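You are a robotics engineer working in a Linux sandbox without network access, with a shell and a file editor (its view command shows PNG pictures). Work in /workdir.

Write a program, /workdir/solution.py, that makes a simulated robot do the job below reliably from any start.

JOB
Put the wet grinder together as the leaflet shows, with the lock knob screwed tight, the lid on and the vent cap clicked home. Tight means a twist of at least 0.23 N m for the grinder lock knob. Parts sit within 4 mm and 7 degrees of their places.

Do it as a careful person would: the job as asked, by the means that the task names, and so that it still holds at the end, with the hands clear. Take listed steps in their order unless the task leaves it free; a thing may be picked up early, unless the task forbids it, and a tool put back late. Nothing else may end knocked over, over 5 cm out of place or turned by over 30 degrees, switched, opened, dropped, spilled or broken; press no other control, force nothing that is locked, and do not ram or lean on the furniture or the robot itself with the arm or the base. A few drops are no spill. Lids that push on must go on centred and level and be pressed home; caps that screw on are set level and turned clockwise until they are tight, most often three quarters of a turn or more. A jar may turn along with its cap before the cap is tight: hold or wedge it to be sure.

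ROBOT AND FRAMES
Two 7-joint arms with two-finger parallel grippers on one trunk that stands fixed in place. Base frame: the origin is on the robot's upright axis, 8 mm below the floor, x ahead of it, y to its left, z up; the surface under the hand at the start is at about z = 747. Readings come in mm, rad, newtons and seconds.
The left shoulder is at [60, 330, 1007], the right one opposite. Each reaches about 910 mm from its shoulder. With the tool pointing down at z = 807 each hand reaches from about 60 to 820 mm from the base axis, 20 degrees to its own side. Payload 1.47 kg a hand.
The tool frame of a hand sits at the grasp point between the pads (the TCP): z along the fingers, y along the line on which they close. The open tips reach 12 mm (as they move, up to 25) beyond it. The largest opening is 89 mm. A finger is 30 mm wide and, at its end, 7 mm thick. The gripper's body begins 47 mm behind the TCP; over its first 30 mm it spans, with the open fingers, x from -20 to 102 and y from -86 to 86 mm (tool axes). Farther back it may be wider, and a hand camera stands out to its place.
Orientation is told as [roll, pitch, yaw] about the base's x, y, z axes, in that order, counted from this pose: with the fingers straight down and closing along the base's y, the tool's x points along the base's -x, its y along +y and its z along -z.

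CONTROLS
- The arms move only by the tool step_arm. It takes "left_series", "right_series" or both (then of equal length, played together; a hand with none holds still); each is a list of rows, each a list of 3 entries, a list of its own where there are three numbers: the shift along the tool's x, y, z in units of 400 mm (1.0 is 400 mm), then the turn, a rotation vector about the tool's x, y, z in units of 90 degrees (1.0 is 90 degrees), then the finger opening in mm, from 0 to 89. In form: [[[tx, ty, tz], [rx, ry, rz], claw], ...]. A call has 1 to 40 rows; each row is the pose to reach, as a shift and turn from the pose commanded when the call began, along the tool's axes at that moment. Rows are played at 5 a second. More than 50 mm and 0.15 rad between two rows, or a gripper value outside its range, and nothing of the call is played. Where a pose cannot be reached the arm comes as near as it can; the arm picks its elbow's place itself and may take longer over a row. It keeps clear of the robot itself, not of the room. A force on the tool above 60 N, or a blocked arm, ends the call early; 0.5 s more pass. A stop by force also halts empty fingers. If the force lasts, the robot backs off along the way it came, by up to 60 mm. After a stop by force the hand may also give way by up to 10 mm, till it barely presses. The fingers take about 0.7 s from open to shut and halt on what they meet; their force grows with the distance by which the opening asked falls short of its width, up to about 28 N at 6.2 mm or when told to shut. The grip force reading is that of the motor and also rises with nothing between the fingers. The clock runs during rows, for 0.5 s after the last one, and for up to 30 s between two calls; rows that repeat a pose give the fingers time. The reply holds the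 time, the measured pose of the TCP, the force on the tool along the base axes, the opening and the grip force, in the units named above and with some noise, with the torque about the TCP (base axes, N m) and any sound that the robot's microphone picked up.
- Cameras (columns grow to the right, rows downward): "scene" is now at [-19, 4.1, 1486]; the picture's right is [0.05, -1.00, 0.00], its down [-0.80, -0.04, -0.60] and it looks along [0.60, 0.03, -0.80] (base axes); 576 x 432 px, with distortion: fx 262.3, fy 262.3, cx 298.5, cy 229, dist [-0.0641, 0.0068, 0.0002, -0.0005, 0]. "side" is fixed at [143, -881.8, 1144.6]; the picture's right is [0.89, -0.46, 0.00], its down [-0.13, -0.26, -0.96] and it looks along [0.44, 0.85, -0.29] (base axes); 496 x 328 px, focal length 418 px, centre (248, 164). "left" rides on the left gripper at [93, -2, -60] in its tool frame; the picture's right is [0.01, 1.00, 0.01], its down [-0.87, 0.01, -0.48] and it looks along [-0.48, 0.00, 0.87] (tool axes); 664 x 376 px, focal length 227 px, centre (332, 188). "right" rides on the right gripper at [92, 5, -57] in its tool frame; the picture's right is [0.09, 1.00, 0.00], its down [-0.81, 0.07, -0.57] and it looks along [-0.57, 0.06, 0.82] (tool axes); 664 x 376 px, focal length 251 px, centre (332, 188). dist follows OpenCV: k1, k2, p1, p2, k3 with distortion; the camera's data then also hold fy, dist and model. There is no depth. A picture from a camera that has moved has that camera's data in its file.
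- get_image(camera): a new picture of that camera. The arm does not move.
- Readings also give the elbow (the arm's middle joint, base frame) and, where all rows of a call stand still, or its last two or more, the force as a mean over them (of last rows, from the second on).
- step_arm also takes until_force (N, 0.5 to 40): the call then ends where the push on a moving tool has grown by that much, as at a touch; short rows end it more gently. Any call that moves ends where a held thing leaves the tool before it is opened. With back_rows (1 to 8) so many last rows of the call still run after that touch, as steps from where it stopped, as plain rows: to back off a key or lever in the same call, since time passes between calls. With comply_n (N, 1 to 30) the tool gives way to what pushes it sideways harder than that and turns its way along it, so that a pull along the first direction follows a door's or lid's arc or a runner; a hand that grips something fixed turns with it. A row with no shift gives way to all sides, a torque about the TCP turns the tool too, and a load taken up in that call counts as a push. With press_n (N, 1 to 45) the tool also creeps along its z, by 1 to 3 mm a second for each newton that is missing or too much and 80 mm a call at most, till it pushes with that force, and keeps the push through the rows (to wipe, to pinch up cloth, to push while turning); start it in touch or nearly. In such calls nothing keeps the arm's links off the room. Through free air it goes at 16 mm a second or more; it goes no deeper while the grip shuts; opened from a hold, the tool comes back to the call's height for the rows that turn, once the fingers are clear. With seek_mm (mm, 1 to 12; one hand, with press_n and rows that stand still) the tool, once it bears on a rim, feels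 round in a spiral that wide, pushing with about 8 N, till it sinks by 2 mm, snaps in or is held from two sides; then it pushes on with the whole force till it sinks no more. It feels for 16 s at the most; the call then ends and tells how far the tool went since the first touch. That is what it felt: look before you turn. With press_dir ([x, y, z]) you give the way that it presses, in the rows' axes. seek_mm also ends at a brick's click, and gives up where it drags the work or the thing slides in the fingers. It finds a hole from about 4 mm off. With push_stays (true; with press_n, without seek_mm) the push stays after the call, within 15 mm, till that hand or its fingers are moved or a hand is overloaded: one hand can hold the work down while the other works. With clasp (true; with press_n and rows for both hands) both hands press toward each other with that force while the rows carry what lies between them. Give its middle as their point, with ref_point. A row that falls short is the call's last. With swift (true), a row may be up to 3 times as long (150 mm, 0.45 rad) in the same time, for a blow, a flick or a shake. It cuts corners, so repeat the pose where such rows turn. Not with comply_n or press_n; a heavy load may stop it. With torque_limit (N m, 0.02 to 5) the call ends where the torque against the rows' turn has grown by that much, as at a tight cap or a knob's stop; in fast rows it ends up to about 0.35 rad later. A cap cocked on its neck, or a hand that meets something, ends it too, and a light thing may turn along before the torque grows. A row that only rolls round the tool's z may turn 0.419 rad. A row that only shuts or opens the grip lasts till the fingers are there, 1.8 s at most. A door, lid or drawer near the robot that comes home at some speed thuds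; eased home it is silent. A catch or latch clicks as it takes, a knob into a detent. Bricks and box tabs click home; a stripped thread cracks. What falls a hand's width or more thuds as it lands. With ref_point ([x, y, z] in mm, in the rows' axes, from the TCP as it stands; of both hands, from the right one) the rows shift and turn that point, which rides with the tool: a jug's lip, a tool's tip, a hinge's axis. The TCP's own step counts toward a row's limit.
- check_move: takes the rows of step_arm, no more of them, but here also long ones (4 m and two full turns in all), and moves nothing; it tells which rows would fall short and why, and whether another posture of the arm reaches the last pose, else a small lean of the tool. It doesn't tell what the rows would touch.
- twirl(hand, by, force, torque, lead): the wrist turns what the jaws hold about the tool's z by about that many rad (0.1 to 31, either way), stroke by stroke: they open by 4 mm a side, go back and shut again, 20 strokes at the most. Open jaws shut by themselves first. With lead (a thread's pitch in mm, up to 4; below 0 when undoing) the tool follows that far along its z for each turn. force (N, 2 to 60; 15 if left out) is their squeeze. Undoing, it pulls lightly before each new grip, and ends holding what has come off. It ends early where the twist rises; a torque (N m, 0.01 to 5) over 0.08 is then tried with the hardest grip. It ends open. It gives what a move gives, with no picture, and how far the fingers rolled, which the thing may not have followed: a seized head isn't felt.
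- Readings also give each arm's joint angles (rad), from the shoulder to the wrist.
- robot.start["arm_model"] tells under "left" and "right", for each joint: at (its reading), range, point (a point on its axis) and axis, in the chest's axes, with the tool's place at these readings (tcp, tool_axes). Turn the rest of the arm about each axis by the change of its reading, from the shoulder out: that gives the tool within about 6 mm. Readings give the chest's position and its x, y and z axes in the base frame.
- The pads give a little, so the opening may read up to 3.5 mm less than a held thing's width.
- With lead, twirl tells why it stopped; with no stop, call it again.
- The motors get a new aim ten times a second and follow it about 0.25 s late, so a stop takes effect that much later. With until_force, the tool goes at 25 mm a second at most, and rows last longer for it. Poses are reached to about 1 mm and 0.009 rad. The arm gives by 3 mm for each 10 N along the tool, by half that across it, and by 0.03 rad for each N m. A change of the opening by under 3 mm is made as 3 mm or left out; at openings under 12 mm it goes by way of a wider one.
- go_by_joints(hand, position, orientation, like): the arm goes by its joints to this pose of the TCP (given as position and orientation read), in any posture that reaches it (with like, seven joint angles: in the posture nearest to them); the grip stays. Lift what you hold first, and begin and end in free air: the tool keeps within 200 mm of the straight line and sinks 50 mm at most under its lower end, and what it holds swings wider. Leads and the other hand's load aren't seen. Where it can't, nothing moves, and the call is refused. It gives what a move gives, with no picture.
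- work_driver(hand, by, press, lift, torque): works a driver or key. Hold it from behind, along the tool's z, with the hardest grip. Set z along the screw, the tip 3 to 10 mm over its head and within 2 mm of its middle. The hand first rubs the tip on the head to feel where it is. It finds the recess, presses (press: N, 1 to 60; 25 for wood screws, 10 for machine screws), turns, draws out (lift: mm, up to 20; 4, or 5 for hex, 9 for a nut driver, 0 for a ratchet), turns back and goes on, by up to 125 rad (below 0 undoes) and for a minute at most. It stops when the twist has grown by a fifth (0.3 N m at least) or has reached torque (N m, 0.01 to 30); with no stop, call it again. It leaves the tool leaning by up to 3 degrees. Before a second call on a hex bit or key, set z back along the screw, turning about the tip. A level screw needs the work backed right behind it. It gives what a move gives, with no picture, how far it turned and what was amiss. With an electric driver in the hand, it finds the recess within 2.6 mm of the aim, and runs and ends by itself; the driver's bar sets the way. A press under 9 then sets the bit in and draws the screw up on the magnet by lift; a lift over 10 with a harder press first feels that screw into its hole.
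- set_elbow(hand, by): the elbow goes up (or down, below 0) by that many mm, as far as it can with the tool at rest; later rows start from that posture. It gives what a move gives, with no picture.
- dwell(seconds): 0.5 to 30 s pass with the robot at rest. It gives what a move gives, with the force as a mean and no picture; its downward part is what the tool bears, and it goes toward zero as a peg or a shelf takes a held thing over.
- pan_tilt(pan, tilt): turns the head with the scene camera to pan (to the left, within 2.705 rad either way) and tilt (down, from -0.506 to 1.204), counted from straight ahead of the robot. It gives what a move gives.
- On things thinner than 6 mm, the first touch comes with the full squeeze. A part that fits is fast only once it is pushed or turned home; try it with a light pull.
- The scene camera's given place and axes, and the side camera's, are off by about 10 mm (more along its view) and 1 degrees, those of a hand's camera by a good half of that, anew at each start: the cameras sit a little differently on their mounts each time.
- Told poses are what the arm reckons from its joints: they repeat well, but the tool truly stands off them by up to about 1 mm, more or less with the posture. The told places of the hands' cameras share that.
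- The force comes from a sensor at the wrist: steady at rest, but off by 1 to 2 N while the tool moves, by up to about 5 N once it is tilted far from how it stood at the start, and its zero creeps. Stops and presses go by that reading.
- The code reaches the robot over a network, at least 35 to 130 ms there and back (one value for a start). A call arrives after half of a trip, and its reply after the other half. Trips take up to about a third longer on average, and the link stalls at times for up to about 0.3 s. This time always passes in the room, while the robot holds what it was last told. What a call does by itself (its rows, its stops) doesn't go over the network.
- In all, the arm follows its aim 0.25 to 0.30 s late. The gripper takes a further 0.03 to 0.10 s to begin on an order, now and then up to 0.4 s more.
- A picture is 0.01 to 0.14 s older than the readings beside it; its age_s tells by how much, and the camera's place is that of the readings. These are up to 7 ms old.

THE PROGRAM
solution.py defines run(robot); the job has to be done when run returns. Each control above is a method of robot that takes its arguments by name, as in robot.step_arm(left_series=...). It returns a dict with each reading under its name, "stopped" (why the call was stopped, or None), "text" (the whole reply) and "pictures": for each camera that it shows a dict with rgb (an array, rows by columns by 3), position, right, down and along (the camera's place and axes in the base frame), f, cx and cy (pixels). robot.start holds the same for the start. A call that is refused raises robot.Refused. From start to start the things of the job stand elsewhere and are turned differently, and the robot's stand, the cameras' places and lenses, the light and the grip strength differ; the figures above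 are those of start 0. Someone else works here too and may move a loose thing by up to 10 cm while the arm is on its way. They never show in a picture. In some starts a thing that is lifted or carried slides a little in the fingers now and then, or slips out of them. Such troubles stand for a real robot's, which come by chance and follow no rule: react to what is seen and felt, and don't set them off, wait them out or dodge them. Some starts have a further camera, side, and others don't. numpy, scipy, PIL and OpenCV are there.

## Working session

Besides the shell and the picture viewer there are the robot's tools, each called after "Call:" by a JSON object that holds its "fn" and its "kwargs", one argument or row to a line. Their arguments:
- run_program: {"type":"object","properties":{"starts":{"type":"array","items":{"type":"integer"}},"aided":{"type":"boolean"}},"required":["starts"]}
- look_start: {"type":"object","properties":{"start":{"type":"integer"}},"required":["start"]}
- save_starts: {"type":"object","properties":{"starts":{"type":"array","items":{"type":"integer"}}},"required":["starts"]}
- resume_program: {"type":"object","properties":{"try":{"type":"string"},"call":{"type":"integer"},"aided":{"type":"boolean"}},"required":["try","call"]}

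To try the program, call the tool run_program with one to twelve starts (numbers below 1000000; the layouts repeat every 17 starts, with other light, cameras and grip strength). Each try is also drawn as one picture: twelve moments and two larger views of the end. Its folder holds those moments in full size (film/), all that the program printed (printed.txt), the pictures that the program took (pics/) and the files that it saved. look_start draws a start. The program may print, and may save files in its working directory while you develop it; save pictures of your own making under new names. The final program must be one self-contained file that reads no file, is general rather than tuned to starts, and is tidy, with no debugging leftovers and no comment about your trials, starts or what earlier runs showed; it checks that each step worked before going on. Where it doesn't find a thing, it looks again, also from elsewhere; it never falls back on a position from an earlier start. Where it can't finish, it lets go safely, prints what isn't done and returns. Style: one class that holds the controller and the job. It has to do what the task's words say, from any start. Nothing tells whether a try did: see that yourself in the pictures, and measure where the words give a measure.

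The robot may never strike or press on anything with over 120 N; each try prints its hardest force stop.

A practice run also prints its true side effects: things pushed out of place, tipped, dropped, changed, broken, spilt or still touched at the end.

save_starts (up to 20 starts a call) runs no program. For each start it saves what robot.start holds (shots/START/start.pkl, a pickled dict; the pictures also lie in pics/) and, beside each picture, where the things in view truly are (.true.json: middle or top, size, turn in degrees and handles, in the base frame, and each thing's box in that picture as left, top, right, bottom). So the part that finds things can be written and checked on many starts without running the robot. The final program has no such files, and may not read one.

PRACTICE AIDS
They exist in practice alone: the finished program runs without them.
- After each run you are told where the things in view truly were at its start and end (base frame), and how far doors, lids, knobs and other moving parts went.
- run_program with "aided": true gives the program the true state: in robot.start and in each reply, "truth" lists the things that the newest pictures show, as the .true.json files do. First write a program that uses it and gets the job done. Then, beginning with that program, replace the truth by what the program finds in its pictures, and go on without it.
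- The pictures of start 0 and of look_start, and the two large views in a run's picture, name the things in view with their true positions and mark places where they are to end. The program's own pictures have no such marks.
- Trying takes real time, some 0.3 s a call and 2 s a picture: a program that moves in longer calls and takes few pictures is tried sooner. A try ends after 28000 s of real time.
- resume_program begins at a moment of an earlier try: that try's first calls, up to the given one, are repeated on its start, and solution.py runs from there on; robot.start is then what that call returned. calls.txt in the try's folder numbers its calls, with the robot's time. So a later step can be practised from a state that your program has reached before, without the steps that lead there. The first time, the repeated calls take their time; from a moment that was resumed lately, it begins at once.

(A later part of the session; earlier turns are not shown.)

```bash
cd /workdir && wc src/* && cat src/a_geometry.py
```

```text
  350  2349 16194 src/a_geometry.py
  389  2622 21430 src/b_vision.py
  273  1776 15163 src/c_arm.py
  224  1614 13241 src/d_sight.py
  453  2817 23960 src/e_job.py
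 1689 11178 89988 total
"""Puts a wet grinder together with two arms and their hand cameras.

Lengths are in mm, angles in degrees, forces in N, and poses are 4 x 4 matrices.
Sizes of the grinder are nominal: they are multiplied by a scale that is measured.
The grinder's frame has its origin where the shaft's axis meets the work board,
x away from its front, y away from the motor tower and z up. A part's frame sits
in the middle of its bounding box, with z up as it is mounted.
"""
import itertools
from dataclasses import dataclass, field
from functools import lru_cache
from types import SimpleNamespace as Record

import cv2
import numpy as np
from scipy.optimize import least_squares
from scipy.sparse.csgraph import dijkstra
from scipy.spatial.transform import Rotation

HANDS = ("left", "right")
PLAN, UP = np.eye(3)[:2], np.eye(3)[2]
WIDE_OPEN, GENTLE, TIGHT = 89.0, 7.0, 0.42
ROOMY, GRAZING = 1.5, -3.0
LENS = np.array([93.0, 0.0, -59.0])
ROUGH_BOARD, CELL, PLAIN = 753.0, 3.0, 0.1

TABLE, DECK, TOWER_TOP, SOCKET_TOP = -11.3, 51.0, 126.0, 134.0
ROUND_TOP, FLATS_TOP, RIM_TOP, SHAFT_TOP = 152.0, 163.0, 172.3, 218.0
SOCKET_Y = -145.5

# What stands fast in the grinder's frame, as prisms: middle, half sizes, top and corner radius.
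FIXTURES = (
    (-81, -35, 900, 1500, TABLE, 0), (-80.2, -37.5, 198, 377, 0, 0),
    (240, -25, 105, 230, 70, 0), (260, -25, 85, 230, 160, 0), (285, -25, 60, 230, 260, 0),
    (0, -46.9, 94, 145.5, DECK, 25), (0, SOCKET_Y, 78, 41, TOWER_TOP, 8), (-3, SOCKET_Y, 79, 41, TOWER_TOP - 10, 8),
    (0, SOCKET_Y, 21.3, 21.3, SOCKET_TOP, 21.3), (0, 0, 7.5, 7.5, FLATS_TOP, 7.5), (0, 0, 3.8, 3.8, SHAFT_TOP, 3.8),
    (-161, -130.5, 28, 9, 13, 0), (-161, -84, 28, 9, 13, 0), (-159, 4, 24, 18, 7, 0), (-159, 101, 24, 18, 7, 0),
)
GROUND, BOARD_ONLY, LEAFLET, THINGS = slice(0, 2), slice(1, 2), slice(2, 5), slice(2, None)


@dataclass
class Kind:
    """What is known of one kind of part."""

    half: tuple             # half sizes
    seat: float             # height of its middle when it is mounted
    hover: float            # height from which it is lowered
    gates: tuple            # heights at which it enters something
    lean: float             # the best lean of the hand that holds it
    dips: tuple             # how deep the fingertips reach from its middle, the best first
    slack: float            # how far above its seat it may be let go if it sticks
    shorts: tuple = (0,)    # heights above its seat from which it slides home by itself
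    early: float = 3        # the cost of letting go at the highest of these
    sway: float = 6         # how far it is twisted to and fro under a push
    period: float = 1       # the turn after which it looks the same
    push: float = GENTLE    # the hardest push while it is held
    spare: float = 14       # how much wider than the part the fingers open
    blur: float = 0         # how much too high it may seem on its seat


@dataclass(eq=False)
class Part:
    """What is known of one part at this moment."""

    kind: str
    fast: bool                                    # whether it needs no more screwing or clicking
    pose: np.ndarray = None
    slot: float = 0
    done: bool = False
    setbacks: int = 0
    decoys: list = field(default_factory=list)    # poses at which it was looked for in vain
    tried: list = field(default_factory=list)     # hands and tool poses of the present attempt
    misses: list = field(default_factory=list)    # those of attempts that failed


KINDS = {
    "seal": Kind((16.9, 16.9, 5.65), 56.8, 240, (223.6, 168.6), 52, (-4,), 95, (0, 70), sway=10, push=22),
    "coupling": Kind((23.5, 23.5, 8.5), 71.0, 243, (226.5, 171.5), 38, (-6.5,), 75, (0, 12, 24, 36, 48, 60), period=30),
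    "drum": Kind((88.4, 88.4, 46.1), 125.3, 280, (264.1, 209.1), 32, (-8,), 30, sway=4),
    "bush": Kind((20.7, 20.7, 5.65), 104.0, 240, (223.6, 155.0), 35, (-4,), 48, (14, 21, 28, 36, 45)),
    "holder": Kind((27.7, 27.7, 27.3), 136.9, 262, (245.3, 200.0, 176.0, 145.0), 30, (0,), 5, sway=3, period=180),
    "stone": Kind((27.2, 31.0, 31.0), 129.2, 218, (171.5,), 5, (-9, -5), 26, (0, 6, 12, 18, 24), 9, sway=2, period=360),
    "wiper": Kind((30.0, 5.65, 31.5), 132.6, 219, (184.0,), 15, (8, 19), 38, (0, 8, 16, 24, 31, 36), 4.5, sway=2, period=360, spare=8),
    "keeper": Kind((27.2, 27.2, 5.2), 169.2, 240, (223.2,), 30, (-3.7,), 35),
    "spring": Kind((8.5, 8.5, 10.35), 184.7, 245, (228.4,), 28, (-7, 2), 20, (0, 8), blur=9),
    "collar": Kind((13.1, 13.1, 5.2), 200.3, 240, (223.2,), 26, (-3.7,), 10, blur=4),
    "knob": Kind((16.9, 16.9, 12.2), 217.3, 247, (230.2,), 28, (-8,), 9, sway=0, period=45),
    "lid": Kind((91.0, 91.0, 21.6), 185.0, 262, (222.0, 190.0), 32, (9,), 2.5, sway=4, push=10),
    "vent": Kind((23.5, 23.5, 7.5), 137.2, 160, (141.5,), 15, (-3,), 3, sway=0, push=22),
}

# How parts can topple, as turns about their own axes.
TOPPLED = {"holder": [("x", 90), ("y", 90)], "stone": [("y", -90)],
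           "wiper": [("x", side * angle) for side in (1, -1) for angle in (7, 18, 28, 38, 50, 72, 90)]}

# Holds for a part that lies on its side: width, side, lean, and where the fingers' foremost corner is.
SIDE_HOLDS = {
    "wiper": [(54.5, 90 * side, lean, (2.75, 3 * side, z)) for side in (1, -1) for lean, z in ((32, 25), (45, 27), (55, 29), (90, 48))],
    "spring": [(17, 0, 45, (7, 0, 8)), (17, 0, 57, (7, 0, 10)), (17, 0, 90, (7, 0, 15))],
}

# The leaflet's steps, and the sides of the holder that take a part, as angles.
STEPS = ("seal", "coupling", "drum", "bush", "holder", "stone", "stone", "wiper", "wiper",
         "keeper", "spring", "collar", "knob", "vent", "lid")
SLOTS = {"stone": (90, -90), "wiper": (0, 180)}
FASTENED = ("knob", "vent")
SEARCH_ORDER = ("drum", "wiper", "wiper", "keeper", "bush", "seal", "lid", "holder", "stone", "stone",
                "coupling", "vent", "knob", "collar", "spring")

# How far a fit may move a part: shifts, turns and scale.
LEVEL, LEANING, TILTED = (5, 5, 0, 0, 0, 8, 0), (5, 5, 0, 1, 0, 8, 0), (5, 5, 1.5, 5, 5, 8, 0)
DEBUG = []


def first(items):
    return items[0]


def pose(rotation=np.eye(3), position=(0, 0, 0)):
    matrix = np.eye(4)
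    matrix[:3, :3], matrix[:3, 3] = rotation, position
    return matrix


def shift(x=0.0, y=0.0, z=0.0):
    return pose(position=(x, y, z))


def turn(axis, angle):
    return pose(Rotation.from_euler(axis, angle, degrees=True).as_matrix())


def about(axis, angle):
    """A turn about an upright axis."""
    return shift(*axis[:2]) @ turn("z", angle) @ shift(*-axis[:2])


def inverse(frame):
    return pose(frame[:3, :3].T, -frame[:3, :3].T @ frame[:3, 3])


def poses_between(start, goal, shares):
    """Poses on the straight way from one pose to another."""
    step = inverse(start) @ goal
    twist = Rotation.from_matrix(step[:3, :3]).as_rotvec()
    return np.array([start @ pose(Rotation.from_rotvec(twist * k).as_matrix(), step[:3, 3] * k) for k in shares])


def apply(frames, points):
    """Points of one frame, or of each of a stack of frames, in the outer frame."""
    return points @ np.swapaxes(frames[..., :3, :3], -1, -2) + frames[..., None, :3, 3]


def unit(vectors):
    return vectors / np.maximum(np.linalg.norm(vectors, axis=-1, keepdims=True), 1e-9)


def angle_between(a, b):
    return np.degrees(np.arccos(np.clip(unit(a) @ unit(b), -1, 1)))


def distance(a, b):
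    return np.linalg.norm(a[:3, 3] - b[:3, 3])


def aside(a, b):
    """The level distance between two poses."""
    return np.linalg.norm(a[:2, 3] - b[:2, 3])


def plumb(a, b):
    """Whether one pose lies straight above or below another."""
    return np.allclose(a[:2], b[:2])


def heading(frame):
    return np.degrees(np.arctan2(frame[1, 0], frame[0, 0]))


def tilt(frame):
    return angle_between(frame[:3, 2], UP)


def attitude(azimuth, lean):
    """A hand that points down, its camera toward the azimuth and its wrist leaning back."""
    return turn("z", azimuth) @ turn("y", -lean) @ turn("x", 180)


def circle(radius, z, count):
    angles = (np.arange(count) + 0.5) * 2 * np.pi / count
    return np.c_[radius * np.cos(angles), radius * np.sin(angles), np.full(count, z)]


def box_points(low, high, spacing):
    axes = [np.linspace(a, b, int(np.ceil(abs(b - a) / spacing)) + 1) for a, b in zip(low, high)]
    grid = np.stack(np.meshgrid(*axes), -1).reshape(-1, 3)
    return grid[(np.isclose(grid, low) | np.isclose(grid, high)).any(1)]


def tip_reach(opening):
    """How far the fingertips stand beyond the tool's origin."""
    return np.sqrt(54.9 ** 2 - (opening / 2 - 9) ** 2) - 29.9


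def finger_pieces(opening):
    """Points on the convex pieces of both fingers, in the tool's frame."""
    y, z = opening / 2, tip_reach(opening)
    knuckle = np.array([0, y + 51 - opening * 0.11, z - 66 - opening * 0.18])
    link = np.linspace((0, y + 15, z - 43), knuckle, 9)
    pieces = [box_points((-15, y, z - 50), (15, y + 7, z), 5.1),
              box_points((-8, y + 7, z - 38), (8, y + 13, z - 13), 6.3),
              box_points((-15, y + 8, z - 56), (15, y + 18, z - 38), 7.6),
              np.vstack([link + (10, 0, 0), link, link - (10, 0, 0)])]
    return pieces + [piece * (1, -1, 1) for piece in pieces]


@lru_cache(maxsize=None)
def hand_points(opening):
    """Points on the skin of a hand with its camera, in the tool's frame."""
    body = box_points((-1, -52, -150), (1, 52, -45), 8)
    body = np.vstack([body * (k, 1, 1) for k in (1, 0.6, 0.2)])
    body = body[(abs(body[:, 0]) == 1) | (body[:, 2] == -45) | (abs(body[:, 1]) == 52)]
    taper = (-45 - body[:, 2]) / 105
    body[:, 0] *= np.where(body[:, 0] > 0, 30 + 8 * taper, 20 + 18 * taper)
    camera = apply(shift(93, 0, -78) @ turn("y", -32), box_points((-19, -20, -17), (19, 20, 17), 8))
    strut = np.vstack([np.linspace((38, k, -113), (82, k, -86), 9) for k in (-7, 0, 7)])
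    back = box_points((-58, -17, -118), (-30, 17, -80), 8)
    palm = box_points((-20, -20, -45), (30, 20, -45), 4)
    return np.vstack([*finger_pieces(opening), body, palm, camera, strut, back]).astype(np.float32)


def prism(frame, half_x, half_y, top, corner=0.0, wall=None):
    """An upright obstacle with a rounded rectangle as its plan, hollow if it has a wall."""
    angle = np.radians(heading(frame))
    axes = np.array([[np.cos(angle), -np.sin(angle)], [np.sin(angle), np.cos(angle)]])
    return Record(middle=frame[:2, 3].copy(), axes=axes, half=np.array([half_x, half_y]),
                  top=top, corner=corner, wall=wall)


def gaps(points, solids, most=60.0):
    """Each point's distance from the nearest solid, negative inside it."""
    flat = points.reshape(-1, 3)
    result = np.full(len(flat), most)
    for solid in solids:
        near = np.flatnonzero(flat[:, 2] < solid.top + most)
        plan = abs((flat[near, :2] - solid.middle) @ solid.axes) - solid.half
        close = np.maximum(plan[:, 0], plan[:, 1]) < most
        near, (u, v) = near[close], plan[close].T + solid.corner
        side = np.hypot(np.maximum(u, 0), np.maximum(v, 0)) + np.minimum(np.maximum(u, v), 0) - solid.corner
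        if solid.wall:
            side = abs(side + solid.wall / 2) - solid.wall / 2
        above = flat[near, 2] - solid.top
        gap = np.hypot(np.maximum(side, 0), np.maximum(above, 0)) + np.minimum(np.maximum(side, above), 0)
        result[near] = np.minimum(result[near], gap)
    return result.reshape(points.shape[:-1])


def forward(arm, joints):
    """Tool poses, joint points and joint axes for rows of joint angles."""
    count = len(joints)
    rotation, offset = np.tile(np.eye(3), (count, 1, 1)), np.zeros((count, 3))
    points, axes = [], []
    for point, axis, angles in zip(arm.points, arm.axes, (joints - arm.at).T):
        points.append(rotation @ point + offset)
        axes.append(rotation @ axis)
        cross, angles = np.cross(np.eye(3), axis), angles[:, None, None]
        rotation = rotation @ (np.eye(3) + np.sin(angles) * cross + (1 - np.cos(angles)) * (cross @ cross))
        offset = points[-1] - rotation @ point
    frames = np.tile(np.eye(4), (count, 1, 1))
    frames[:, :3, :3], frames[:, :3, 3] = rotation, offset
    return frames @ arm.tool, np.stack(points, 1), np.stack(axes, 1)


def postures(arm, goals):
    """Elbow-up joint angles for tool poses, and whether each pose is well within reach."""
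    goals = np.reshape(goals, (-1, 4, 4))
    flange = goals[:, :3, 3] - 247 * goals[:, :3, 2] - arm.points[0]
    bearing = np.arctan2(flange[:, 1], flange[:, 0])
    roll = (bearing - np.arctan2(goals[:, 0, 1], -goals[:, 1, 1]) + np.pi) % (2 * np.pi) - np.pi
    joints = np.tile([0, 0, 0, 1.9, 0, 0.9, 0], (len(goals), 1))
    joints[:, [0, 6]] = np.sign(arm.axes[0, 2]) * np.c_[bearing, roll]
    low, high = arm.limits[:, 0] + (0.2, 0.2, 0.2, 0.45, 0.2, 0.2, 0.2), arm.limits[:, 1] - 0.2
    relax = np.array([0.04, 0, 0.4, 0, 0.12, 0, 0.03])
    for step in range(34):
        frames, points, axes = forward(arm, joints)
        twist = Rotation.from_matrix(goals[:, :3, :3] @ frames[:, :3, :3].transpose(0, 2, 1))
        error = np.c_[(goals[:, :3, 3] - frames[:, :3, 3]) / 300, twist.as_rotvec()]
        columns = np.concatenate([np.cross(axes, frames[:, None, :3, 3] - points) / 300, axes], 2)
        jacobian = columns.transpose(0, 2, 1)
        drift = -relax * joints * (step < 24)
        wanted = error[..., None] - jacobian @ drift[..., None]
        change = drift + (columns @ np.linalg.solve(jacobian @ columns + 0.002 * np.eye(6), wanted))[..., 0]
        joints = np.clip(joints + change / np.maximum(1, abs(change).max(1, keepdims=True) / 0.4), low, high)
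    return joints, np.linalg.norm(error, axis=1) < 0.002


def symmetries(kind):
    """The turns that leave a part as it was."""
    if kind == "wiper":
        return np.array([pose()])
    if kind == "holder":
        return np.array([pose(), turn("z", 180)])
    if kind == "stone":
        return np.array([turn("x", angle) for angle in range(-180, 180, 6)])
    return np.array([turn("z", angle) for angle in range(-180, 180, 15)])


def grasps(kind, scale, lying=False):
    """Ways to hold a part: the tool's pose in the part's frame, the width, the side it is held from and a cost."""
    spec = KINDS[kind]
    width = {"drum": 22.0, "lid": 51.0}.get(kind, 2 * spec.half[1]) * scale
    sides = {"holder": ((0, 0), (90, 0)),
             "stone": ((0, -2), (0, 5), (180, -6), (180, -14)),
             "wiper": ((0, -4), (0, -14), (180, -6), (180, -16))}.get(kind, ((0, 0),))
    found = []
    for (side, along), lean, dip in itertools.product(sides, sorted({spec.lean, *range(-30, 65, 5)}), spec.dips):
        sign = 1 if lean >= 0 else -1
        rise = min(5.0, 0.22 * (spec.half[2] - dip))
        behind = sign * min(15.0, rise / max(np.tan(np.radians(abs(lean))), 1e-6))
        corner = shift(along * scale, 0, dip * scale) @ turn("z", side) @ shift(-behind)
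        tool = corner @ attitude(0, lean) @ shift(sign * 15, 0, -tip_reach(width))
        cost = ((lean - spec.lean) / 15) ** 2 + abs(along + 4) / 20 + 2 * (dip != spec.dips[0])
        found.append(Record(tool=tool, width=width, side=side, cost=cost))
    for across, side, lean, corner in SIDE_HOLDS.get(kind, ()) if lying else ():
        tool = shift(*np.multiply(corner, scale)) @ attitude(side, lean) @ shift(-15, 0, -tip_reach(across * scale))
        found.append(Record(tool=tool, width=across * scale, side=side, cost=12))
    return found


def toppled(kind, frame):
    return abs(frame[2, 0]) > 0.5 if kind == "stone" else tilt(frame) > 15


def mismatch(kind, a, b):
    """How far two poses of a part differ, counting a degree as half a millimetre."""
    axes = {"stone": [0], "wiper": [0, 2], "holder": [0, 2]}.get(kind, [2])
    return max(distance(a, b), *(angle_between(a[:3, k], b[:3, k]) / 2 for k in axes))


def unspun(kind, frame, earlier):
    """A pose of a round part without its spin against an earlier pose."""
    if kind in ("holder", "wiper"):
        return frame
    axis = 0 if kind == "stone" else 2
    return pose(Rotation.align_vectors(frame[:3, axis], earlier[:3, axis])[0].as_matrix() @ earlier[:3, :3], frame[:3, 3])


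class Setback(Exception):
    """A step did not work."""
```

```bash
cd /workdir && cat src/c_arm.py
```

```text
class Assembler:
    """The controller of the two arms, and the job."""

    def __init__(self, robot):
        self.robot = robot
        self.state = dict(robot.start)
        self.arms = {hand: self.read_arm(hand) for hand in HANDS}
        self.scale = 1.03
        self.base = None
        self.parts = []
        self.heard = ""
        self.margin = ROOMY

    # Readings and plain moves

    def read_arm(self, hand):
        model, chest = self.state["arm_model"][hand], np.array(self.state["chest position"])
        axes = Rotation.from_matrix(np.array(model["tool_axes"]).T).as_matrix()
        side = 1 if hand == "left" else -1
        return Record(name=hand, at=np.array(model["at"]), limits=np.array(model["range"]),
                      points=model["point"] + chest, axes=unit(np.array(model["axis"])),
                      tool=pose(axes, model["tcp"] + chest), aim=self.tool(hand), claw=WIDE_OPEN,
                      rest=shift(330, side * 500, 1090) @ attitude(side * 30, 20), side=side,
                      held=None, hold=None, bias=np.zeros(3), lens=None)

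    def tool(self, hand):
        angles = Rotation.from_euler("xyz", self.state[hand + "_orientation"])
        return pose(angles.as_matrix() @ np.diag([-1.0, 1.0, -1.0]), self.state[hand + "_position"])

    def reading(self, arm, name):
        return np.array(self.state[f"{arm.name}_{name}"], float)

    def call(self, control, **arguments):
        try:
            reply = getattr(self.robot, control)(**arguments)
        except self.robot.Refused as refusal:
            raise Setback(f"the robot refused a move ({refusal})") from refusal
        self.state.update(reply)
        self.heard += str(reply.get("heard", ""))
        return reply

    def check_load(self, arm):
        if arm.held and self.reading(arm, "opening") < arm.width - 6:
            part, arm.held = arm.held, None
            part.pose = self.tool(arm.name) @ arm.hold
            raise Setback(f"the {part.kind} slipped out of the fingers")

    def follow(self, arm, poses, **stops):
        """Plays tool poses as rows. Tells whether they were played to the end."""
        steps = inverse(arm.aim) @ np.array(poses)
        twists = Rotation.from_matrix(steps[:, :3, :3]).as_rotvec(degrees=True)
        rows = [[(way / 400).tolist(), (twist / 90).tolist(), arm.claw] for way, twist in zip(steps[:, :3, 3], twists)]
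        reply = self.call("step_arm", **{arm.name + "_series": rows}, **stops)
        played = not reply["stopped"] and "out of reach" not in reply["text"]
        arm.aim = poses[-1] if played else self.tool(arm.name)
        self.check_load(arm)
        return played

    def glide(self, arm, goal, speed=150.0, claw=None, wait=0, **stops):
        """Moves the tool along a straight line. Tells whether it got to its end."""
        arm.claw = arm.claw if claw is None else float(np.clip(claw, 0, WIDE_OPEN))
        twist = Rotation.from_matrix(arm.aim[:3, :3].T @ goal[:3, :3]).magnitude()
        count = int(np.clip(np.ceil(max(5 * distance(arm.aim, goal) / speed, twist / 0.12)), 1, 40 - wait))
        shares = np.minimum(np.arange(1, count + wait + 1) / count, 1)
        return self.follow(arm, poses_between(arm.aim, goal, shares), **stops)

    def orbit(self, arm, axis, angle, sink=0.0, wait=0, **stops):
        """Turns the tool about an upright axis while it sinks."""
        shares = np.linspace(0, 1, int(np.ceil(abs(angle) / 8 + 0.01)) + 1)[1:]
        poses = [shift(z=-sink * k) @ about(axis, angle * k) @ arm.aim for k in [*shares] + [1] * wait]
        return self.follow(arm, poses, **stops)

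    def nudge(self, arm, way, **options):
        return self.glide(arm, shift(*way) @ arm.aim, **options)

    def grip(self, arm, opening):
        self.glide(arm, arm.aim, claw=opening, wait=2)
        return float(self.reading(arm, "opening"))

    def feel(self, arm):
        """The force on the tool at rest."""
        self.glide(arm, arm.aim, wait=1)
        return self.reading(arm, "ft_force")

    # The room

    def place(self, x=0.0, y=0.0, z=0.0):
        """A frame at nominal coordinates of the grinder."""
        return self.base @ shift(x * self.scale, y * self.scale, z * self.scale)

    def level(self, height):
        return self.base[2, 3] + height * self.scale

    def skin(self, kind):
        """Points on the outside of a part, in its frame."""
        half = np.array(KINDS[kind].half) * self.scale
        if kind in ("wiper", "holder"):
            return box_points(-half, half, 12)
        if kind == "stone":
            rings = [circle(half[1], -half[0], 24), circle(half[1], 15 * self.scale, 24), circle(9, half[0], 8)]
            return apply(turn("y", 90), np.vstack(rings))
        radii = np.arange(half[0], 0, -14)
        return np.vstack([circle(r, z, int(r / 2) + 8) for r in radii for z in (-half[2], half[2])])

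    def load(self, arm):
        """Points on what a hand holds, in the tool's frame."""
        return apply(arm.hold, self.skin(arm.held.kind)) if arm.held else None

    def solids(self, without=None):
        """Upright prisms round the table and the board, then the leaflet, the grinder, the cradles and the parts."""
        size = self.scale
        found = [prism(self.place(x, y), a * size, b * size, self.level(top), corner * size) for x, y, a, b, top, corner in FIXTURES]
        for part in self.parts:
            if part is without or part.pose is None or any(arm.held is part for arm in self.arms.values()):
                continue
            flattest = part.pose[:3, np.argmin(abs(part.pose[2, :3]) + (0, 0.1, 0.1))]
            axes = turn("z", np.degrees(np.arctan2(flattest[1], flattest[0])))
            round_plan = part.kind not in ("wiper", "holder", "stone") and abs(part.pose[2, 2]) > 0.7
            wall = 4.0 if part.kind == "drum" and part.pose[2, 2] > 0.99 else None
            skin = self.skin(part.kind)
            for piece in np.array_split(skin[skin[:, 2].argsort()], 4 if part.kind == "wiper" and tilt(part.pose) > 3 else 1):
                points = apply(axes.T @ part.pose, piece)
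                low, high = points.min(0), points.max(0)
                a, b, _ = (high - low) / 2
                found.append(prism(axes @ shift(*(low + high) / 2), a, b, high[2], min(a, b) if round_plan else 0, wall))
        return found

    def clearance(self, tools, opening, solids, load=None):
        """How far the hand, with its load, stays from the solids at each of these poses."""
        points = hand_points(round(opening))
        points = points if load is None else np.vstack([points, load])
        return gaps(apply(np.reshape(tools, (-1, 4, 4)), points), solids, 30.0).min(1)

    def link_clearance(self, arm, joints, solids):
        """How far the wrist and the forearm stay from the solids, the arms' feet and the resting arm."""
        tools, points, _ = forward(arm, joints)
        spine = [tools[:, :3, 3] - 190 * tools[:, :3, 2], tools[:, :3, 3] - 250 * tools[:, :3, 2],
                 points[:, 5], (points[:, 5] + points[:, 3]) / 2, points[:, 3]]
        robot = [prism(shift(*each.points[0]), 85, 85, each.points[0, 2] + 60, 85) for each in self.arms.values()]
        robot += [prism(other.rest @ shift(90), 210, 90, 1500, 60) for other in self.arms.values() if other is not arm]
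        room = gaps(np.stack(spine, 1), solids, 90.0) - (45, 50, 55, 55, 60)
        own = gaps(np.stack(spine[:3], 1), robot, 90.0) - 55
        return np.minimum(room.min(1), own.min(1))

    def strain(self, arm, tools, solids):
        """A cost of each tool pose for the arm: infinite where it can't take it."""
        joints, reached = postures(arm, tools)
        cost = (joints ** 2) @ (0, 0, 0.5, 0, 0.15, 0, 0.06) + 4 * np.maximum(0, 1.0 - joints[:, 3]) ** 2
        cost += 10 * np.maximum(0, joints[:, 3] - 2.6) ** 2 + np.clip(20 * (0.3 - joints[:, 5]), 0, 7)
        cost += (np.maximum(0, -arm.side * np.reshape(tools, (-1, 4, 4))[:, 1, 3] - 60) / 100) ** 2
        return np.where(reached & (self.link_clearance(arm, joints, solids) > 10), cost, np.inf)

    def reachable(self, arm, tools):
        """The first of some tool poses that the arm can take with room to spare, or else the last."""
        solids = self.solids()
        good = np.isfinite(self.strain(arm, tools, solids)) & (self.clearance(tools, arm.claw, solids, self.load(arm)) > 10)
        return tools[np.argmax([*good[:-1], True])]

    def waypoints(self, arm, goal):
        """The tool's pose, its goal, and poses that a way between them might pass."""
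        stops = [arm.aim, goal, arm.rest]
        for end in (arm.aim, goal):
            rises = [self.level(height) - end[2, 3] for height in (110, 170, 230, 290, 350)]
            stops += [shift(z=rise) @ end for rise in rises if rise > 10]
            inward = unit((arm.points[0] - end[:3, 3]) * (1, 1, 0))
            for way, angle, rise in ((50, 0, 30), (120, 0, 80), (70, 60, 10), (70, -60, 10)):
                stops.append(shift(*apply(turn("z", angle), way * inward + rise * UP)[0]) @ end)
        for y, height in itertools.product((40, 240), (290, 370)):
            stops.append(shift(450, arm.side * y, self.level(height)) @ attitude(-arm.side * 15, 30))
        return np.array(stops)

    def route(self, arm, goal, margin):
        """The shortest way through free air to a pose, as tool poses with their joint angles; empty if there is none."""
        solids, load, stops = self.solids(), self.load(arm), self.waypoints(arm, goal)
        joints, usable = postures(arm, stops)
        joints[0] = self.reading(arm, "joint angles")
        room = self.clearance(stops, arm.claw, solids, load)
        usable[2:] &= room[2:] > margin
        least = min(0, self.link_clearance(arm, joints[:2], solids).min() - 2)

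        @lru_cache(maxsize=None)
        def free(a, b):
            count = 8 + int(distance(stops[a], stops[b]) / 12 + 6 * abs(joints[a] - joints[b]).max())
            path = np.linspace(joints[a], joints[b], count)
            tools = forward(arm, path)[0]
            tools[:, :3, 3] += np.linspace((stops[a] - tools[0])[:3, 3], (stops[b] - tools[-1])[:3, 3], count)
            astray = (tools - np.linspace(stops[a], stops[b], count))[:, :3, 3]
            wanted = np.min([room[k] - 2 + 0.15 * np.linalg.norm((tools - stops[k])[:, :3, 3], axis=1) for k in (a, b)], 0)
            return (np.linalg.norm(astray, axis=1).max() < 150 and astray[:, 2].min() > -35
                    and self.link_clearance(arm, path, solids).min() > least
                    and (plumb(stops[a], stops[b])
                         or (self.clearance(tools, arm.claw, solids, load) >= np.minimum(wanted, margin)).all()))

        lengths = 0.6 + abs(joints - joints[:, None]).max(2) + np.linalg.norm((stops - stops[:, None])[..., :3, 3], axis=2) / 200
        lengths[:, ~usable] = np.inf
        while True:
            way, before = [1], dijkstra(lengths, indices=0, return_predecessors=True)[1]
            while before[way[0]] >= 0:
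                way.insert(0, before[way[0]])
            blocked = next((leg for leg in itertools.pairwise(way) if not free(*leg)), None)
            if not blocked:
                return [(stops[k], joints[k]) for k in way[1:]]
            lengths[blocked] = np.inf

    def travel(self, arm, goal):
        """Takes the hand through free air to a pose, after the other hand has made room."""
        for other in self.arms.values():
            if other is not arm and distance(other.aim, other.rest) > 30 and goal is not arm.rest:
                self.travel(other, other.rest)
        legs = self.route(arm, goal, 22) or self.route(arm, goal, 10)
        if not legs:
            self.unwind(arm)
            legs = self.route(arm, goal, 10)
        if not legs:
            raise Setback(f"the {arm.name} hand has no free way")
        for stop, joints in legs:
            if not (plumb(arm.aim, stop) and self.glide(arm, stop)):
                self.swing(arm, stop, joints)

    def unwind(self, arm):
        """Draws the hand up and straight back to its rest, where the arm takes its usual posture."""
        self.trace("UNWIND", arm.name)
        self.nudge(arm, max(0, self.level(320) - arm.aim[2, 3]) * UP)
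        for goal in (pose(arm.aim[:3, :3], arm.rest[:3, 3]), arm.rest):
            line = poses_between(arm.aim, goal, np.linspace(0, 1, 40))
            if self.clearance(line, arm.claw, self.solids(), self.load(arm)).min() > 10:
                self.glide(arm, goal)
        if distance(arm.aim, arm.rest) < 200:
            self.swing(arm, arm.rest)

    def rise(self, arm):
        """Draws the hand straight up until it is in free air."""
        heights = np.arange(0, 260, 10)
        room = self.clearance([shift(z=height) @ arm.aim for height in heights], arm.claw, self.solids(), self.load(arm))
        if room[0] < 24:
            self.nudge(arm, heights[np.argmax(room >= 24)] * UP, speed=70)

    def swing(self, arm, goal, joints=None, halvings=3):
        """Takes the arm to a pose by its joints, and in shorter legs where the robot finds no way."""
        joints = postures(arm, goal)[0][0] if joints is None else joints
        angles = Rotation.from_matrix(goal[:3, :3] @ np.diag([-1.0, 1.0, -1.0])).as_euler("xyz")
        try:
            arrived = not self.call("go_by_joints", hand=arm.name, position=goal[:3, 3].tolist(),
                                    orientation=angles.tolist(), like=joints.tolist())["stopped"]
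            arm.aim = goal if arrived else self.tool(arm.name)
        except Setback:
            middle = (self.reading(arm, "joint angles") + joints) / 2
            if halvings and abs(joints - middle).max() > 0.25:
                self.swing(arm, forward(arm, middle[None])[0][0], middle, halvings - 1)
                self.swing(arm, goal, joints, halvings - 1)
                return
            arrived = distance(arm.aim, goal) < 150 and self.glide(arm, goal)
        self.check_load(arm)
        if not arrived:
            raise Setback(f"the {arm.name} hand was stopped on its way")

    def viewpoint(self, arm, target, reach, swing, slant):
        """A free tool pose that shows a target from about so far, so far round and so far from above."""
        bearing = np.degrees(np.arctan2(*(target - arm.points[0])[1::-1]))
        tools, costs = [], []
        for farther, around, flatter in itertools.product((0, 40, 90, 150), range(-90, 91, 15), (-20, -10, 0, 10, 20, 30)):
            frame = attitude(bearing + swing + around, 22 + slant + flatter)
            offset = apply(frame, LENS + (reach + farther) * apply(turn("y", -22), UP)[0])[0]
            tools.append(shift(*target - offset) @ frame)
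            costs.append(farther / 30 + abs(around) / 20 + abs(flatter) / 8)
        tools, solids = np.array(tools), self.solids()
        costs = costs + self.strain(arm, tools, solids) / 2
        for k in np.argsort(costs)[:np.isfinite(costs).sum()]:
            if self.clearance(tools[k], WIDE_OPEN, solids, self.load(arm))[0] > 25:
                return tools[k]
        raise Setback(f"the {arm.name} hand has no place to look from")
```

```bash
cd /workdir && cat src/d_sight.py
```

```text
    # Seeing

    def picture(self, arm):
        """A view from a hand's camera, taken at rest."""
        self.call("dwell", seconds=0.5)
        shot = self.call("get_image", camera=arm.name)["pictures"][arm.name]
        view = make_view(shot, arm.name, self.tool(arm.name), float(self.reading(arm, "opening")))
        return adjust(view, arm.lens)

    def looks(self, arm, *wishes):
        """Views from those of some viewpoints that the hand can get to."""
        views = []
        for wish in wishes:
            try:
                self.travel(arm, self.viewpoint(arm, *wish))
            except Setback as setback:
                print(f"A view is left out: {setback}.")
                continue
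            if not arm.held and arm.claw < WIDE_OPEN:
                self.grip(arm, WIDE_OPEN)
            views.append(self.picture(arm))
        return views

    def tour(self, arm):
        """Views of the grinder and of the hand's side of the table."""
        k = arm.side
        wishes = ((-60, -40, 50, 400, -60 * k, 15), (-60, -40, 50, 400, 45 * k, 25), (-200, 60 * k - 35, 0, 330, 20 * k, 10),
                  (-170, 310 * k - 35, 0, 340, 0, 15), (-20, 330 * k - 35, 30, 340, -20 * k, 20))
        return self.looks(arm, *[(self.place(*wish[:3])[:3, 3], *wish[3:]) for wish in wishes])

    def scenery(self, without=None):
        """The placed solids that can hide something."""
        solids = placed("base", self.base, self.scale)[1:]
        for part in self.parts:
            if part is not without and part.pose is not None:
                solids += placed(part.kind, part.pose, self.scale)
        return solids

    def survey(self):
        """Finds the grinder, calibrates the hands' cameras on the scene and finds the parts."""
        views = []
        for arm in self.arms.values():
            self.swing(arm, arm.rest)
        for arm in self.arms.values():
            own = []
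            for y, azimuth in ((200, -15), (120, 0), (280, -35)):
                self.swing(arm, shift(430, y * arm.side, 1090) @ attitude(azimuth * arm.side, 45))
                own.append(self.picture(arm))
                self.base = rough_base(views + own)
                if self.base is not None:
                    break
            else:
                raise Setback("the grinder's base is not to be seen")
            own += self.tour(arm)
            self.travel(arm, arm.rest)
            arm.lens = Record(offset=calibrate(own), white=colour_at(own, apply(self.base, circle(35, DECK, 24))),
                              table=colour_at(own, apply(self.base, round_board(45))))
            views += [adjust(view, arm.lens) for view in own]
        _, self.base, self.scale = fine_base(self.base, views)
        for arm in self.arms.values():
            self.level_camera(arm, [view for view in views if view.hand == arm.name])
        for kind in SEARCH_ORDER:
            self.parts.append(Part(kind, fast=kind not in FASTENED))
            self.find(self.parts[-1], views)

    def level_camera(self, arm, views):
        """Corrects a camera's offset so that it sees the grinder at the height that both cameras agree on."""
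        seen, _ = refine("base", self.base, self.scale, views, [], (9, 9, 9, 0, 0, 0, 0))
        upward = unit(np.mean([view.camera[2, :3] for view in views], 0))
        arm.lens.offset = arm.lens.offset @ shift(*upward * (self.base - seen)[2, 3])
        for view in views:
            adjust(view, arm.lens)

    def rests(self, kind, spot, fallen):
        """The ways in which a part can rest about a spot: for each its poses and how loosely they hold."""
        radius, _, height = np.array(KINDS[kind].half) * self.scale
        board, step = self.base[2, 3], -TABLE * self.scale
        local = apply(inverse(self.base), spot)[0, :2] - BOARD[:2, 3] * self.scale
        beyond = abs(local) - BOARD_HALF * self.scale
        outward = self.base[:3, beyond.argmax()] * np.sign(local[beyond.argmax()])
        spins = [turn("z", angle) for angle in range(0, KINDS[kind].period, 10)]
        grounds = [board] * bool(beyond.max() < 12) + [board - step] * bool(beyond.max() > min(radius, height) - 12)
        found = [([shift(*spot[:2], ground + height) @ spin for spin in spins], LEVEL) for ground in grounds]
        if -10 < beyond.max() < radius + 12:
            frames = []
            for span in np.linspace(max(radius, 1.4 * step), max(2 * radius, 1.5 * step), 7):
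                slope = np.arcsin(step / span)
                out = (span - radius) * np.cos(slope) + height * np.sin(slope) - beyond.max()
                middle = (*(spot + out * outward)[:2], board - step + radius * np.sin(slope) + height * np.cos(slope))
                astride = pose(Rotation.from_rotvec(np.cross(UP, outward) * slope).as_matrix(), middle)
                frames += [astride @ spin for spin in spins if abs(out) < 12]
            found += [(frames, TILTED)] * bool(frames)
        for ground, (axis, angle) in itertools.product(grounds, TOPPLED.get(kind, [("x", 90)]) if fallen else ()):
            lowest = min(apply(placement, solid.corners @ PLAN + z * UP)[:, 2].min()
                         for solid, placement in placed(kind, turn(axis, angle), self.scale) for z in (solid.low, solid.high))
            frames = [shift(*spot[:2], ground - lowest) @ turn("z", yaw) @ turn(axis, angle) for yaw in range(0, 360, 10)]
            found.append((frames, TILTED if abs(angle) > 60 else LEANING))
        return found

    def spots(self, part, views, fallen):
        """The likeliest places of a part by its colour and size, each with its worth."""
        half = np.array(KINDS[part.kind].half) * self.scale
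        radius = 25.5 * self.scale if part.kind == "lid" else half[0]
        solids, merit, found = self.solids(without=part), 0, []
        for height in {half[2], half.min() if fallen else half[2]}:
            points = map_points(self.base[2, 3] + 1.8 * height)
            points[..., 2] += TABLE * (gaps(map_points(self.level(-5)), solids[BOARD_ONLY]) > 0)
            colour = colour_map(part.kind, views, points) * (gaps(points - 5 * UP, solids[THINGS]) > 0)
            contrast = ring_mean(colour, 0, radius + 1) - 1.3 * ring_mean(colour, radius + 4, 1.5 * radius + 8)
            merit = np.maximum(merit, contrast)
        least = max(0.35 * merit.max(), 0.03)
        while merit.max() >= least and len(found) < 7:
            found.append((points.reshape(-1, 3)[merit.argmax()], merit.max()))
            merit[np.linalg.norm(points - found[-1][0], axis=2) < 12 + radius / 2] = 0
        return found

    def find(self, part, views, fallen=False):
        """Searches the views for a part, wherever it lies. Tells whether it was found."""
        radius, width, _ = np.array(KINDS[part.kind].half) * self.scale
        others, solids, fits = self.scenery(without=part), self.solids(without=part)[THINGS], []
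        shifts = lattice(PLAN, min(6 + 0.4 * radius, 18), 1.5)
        for spot, worth in self.spots(part, views, fallen):
            showing = [view for view in views if sample(view.free, project(view, spot[None]))[0] > 0.5]
            near = sorted(showing, key=lambda view: np.linalg.norm(view.camera[:3, 3] - spot))[:5]
            for frames, spread in self.rests(part.kind, spot, fallen) if near else ():
                score, frame = match(part.kind, frames, self.scale, near, others, shifts, spread)
                doubts = sum(distance(frame, decoy) < 10 for decoy in part.decoys)
                doubts += gaps(frame[:3, 3], solids) < min(0.8 * width, 8)
                odds = 1 if spread is LEVEL else np.interp(tilt(frame), (3, 6), (0.8, 0.98))
                DEBUG.append((part.kind, worth, score, frame))
                if score > PLAIN:
                    fits.append((score * odds * 0.6 ** doubts, worth, frame))
        if fits:
            place = max(fits, key=lambda fit: fit[0] * fit[1] ** 1.5)[2]
            part.pose = max((fit for fit in fits if distance(fit[2], place) <= radius * fallen), key=first)[2]
        return bool(fits)

    def find_again(self, part, views, leeway):
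        """Searches the views for a part that has moved or toppled, and for its twin if that was close to it."""
        if not (views and self.sight_base(views, leeway)):
            return False
        twins = [twin for twin in self.loose(part.kind) if twin is not part and twin.pose is not None
                 and part.pose is not None and aside(twin.pose, part.pose) < 80]
        for twin in twins:
            twin.pose = None
        return [self.find(each, views, fallen=True) for each in (part, *twins)][0]

    def sight(self, part, view):
        """Fits the pose of a part that is at rest to a view from close by."""
        spins = [angle for angle in range(-15, 16, 3) if abs(angle) < KINDS[part.kind].period]
        leans, spread = [0], LEVEL if tilt(part.pose) < 0.8 else (5, 5, 0.1, 0.5, 0.5, 8, 0)
        if part.kind == "wiper":
            leans, spread = [-8, -4, 0, 4, 8], LEANING
        frames = [about(part.pose[:3, 3], spin) @ part.pose @ turn("x", lean) for spin in spins for lean in leans]
        score, frame = match(part.kind, frames, self.scale, [view], self.scenery(without=part), lattice(PLAN, 8, 1), spread)
        self.trace("sight", part.kind, score, frame)
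        if score < PLAIN:
            part.decoys.append(part.pose)
            raise Setback(f"the {part.kind} is not where it was")
        if part.kind == "wiper" and tilt(frame) > tilt(part.pose) + 4 and not part.setbacks:
            raise Setback("a wiper has begun to lean")
        part.pose = frame

    def sight_held(self, arm, view):
        """Fits the pose of the held part in the fingers to a view."""
        kind, believed = arm.held.kind, view.tool @ arm.hold
        axes = turn("z", heading(view.tool @ turn("z", 90)) - 90)[:3, :3]
        frames = [believed @ turn("z", spin) for spin in range(0, KINDS[kind].period if kind in ("coupling", "knob") else 1, 5)]
        score, frame = match(kind, frames, self.scale, [view], [], lattice(axes.T[::2], 14, 0.5),
                             (0.3, 0.02, 0.3, 0.03, 0.3, 0.1, 0), favour=0.7, axes=axes)
        self.trace("held", kind, score, frame, believed)
        if score > PLAIN:
            arm.hold = inverse(view.tool) @ unspun(kind, frame, believed)
        arm.held.pose = view.tool @ arm.hold

    def sight_base(self, views, leeway):
        """Follows the grinder, and all that stands on its board, where the board has slid."""
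        kind = "grinder" if self.part("drum").done else "base"
        others = [solid for part in self.parts if part.pose is not None for solid in placed(part.kind, part.pose, self.scale)]
        score, frame = match(kind, [self.base], self.scale, views, others, lattice(PLAN, leeway, 1),
                             leeway * np.array([0.1, 0.1, 0, 0, 0, 0.005, 0]))
        self.trace("base", "base", score, frame, self.base)
        if score < 0.2:
            return False
        for part in self.parts:
            if part.pose is not None and gaps(np.r_[part.pose[:2, 3], 0], self.solids()[BOARD_ONLY]) < 0:
                part.pose = frame @ inverse(self.base) @ part.pose
        self.base = frame
        return True

    def sight_seated(self, part, seat, views):
        """Looks for a part on its seat or on the way down to it. Tells whether it is there."""
        spec = KINDS[part.kind]
        frames = [seat @ turn("z", spin) for spin in range(-20, 21, 5) if abs(spin) < spec.period and part.kind not in SLOTS]
        heights = np.arange(-3, spec.gates[0] - spec.seat + 5, 0.7) * self.scale
        score, frame = match(part.kind, frames or [seat], self.scale, views, self.scenery(without=part),
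                             heights[:, None] * UP, (0.1, 0.1, 1, 0.15, 0.15, 3, 0), favour=0.2)
        self.trace("seated", part.kind, score, frame, seat)
        if score > PLAIN:
            height = frame[2, 3] - seat[2, 3]
            part.pose = shift(z=-height if height < spec.blur else 0) @ frame
        return score > PLAIN

    def locate(self, part):
        """Finds out where a part is now: at its seat, near where it was last, or anywhere."""
        busy = max(self.arms.values(), key=lambda arm: distance(arm.aim, arm.rest))
        seat, views = self.seat(part), []
        if part.pose is not None and aside(part.pose, seat) < 20:
            for swing in (0, 60 * busy.side):
                views += self.looks(busy, ((2 * seat + part.pose)[:3, 3] / 3, 190, swing, 30))
                if views and self.sight_base(views, 10) and self.sight_seated(part, self.seat(part), views):
                    return
        if part.pose is not None and len(part.decoys) < 2:
            spot = np.r_[part.pose[:2, 3], self.level(20)]
            arm = self.arms[HANDS[int(spot[1] < 0)]]
            views = self.looks(arm, (spot, 300, -30, 5), (spot, 300, 30, 25), (spot, 340, 0, -10))
            if self.find_again(part, views, 10):
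                return
        views = [view for arm in self.arms.values() for view in self.tour(arm)]
        if not self.find_again(part, views, 30):
            part.pose = None
            raise Setback(f"the {part.kind} is not to be seen")
```

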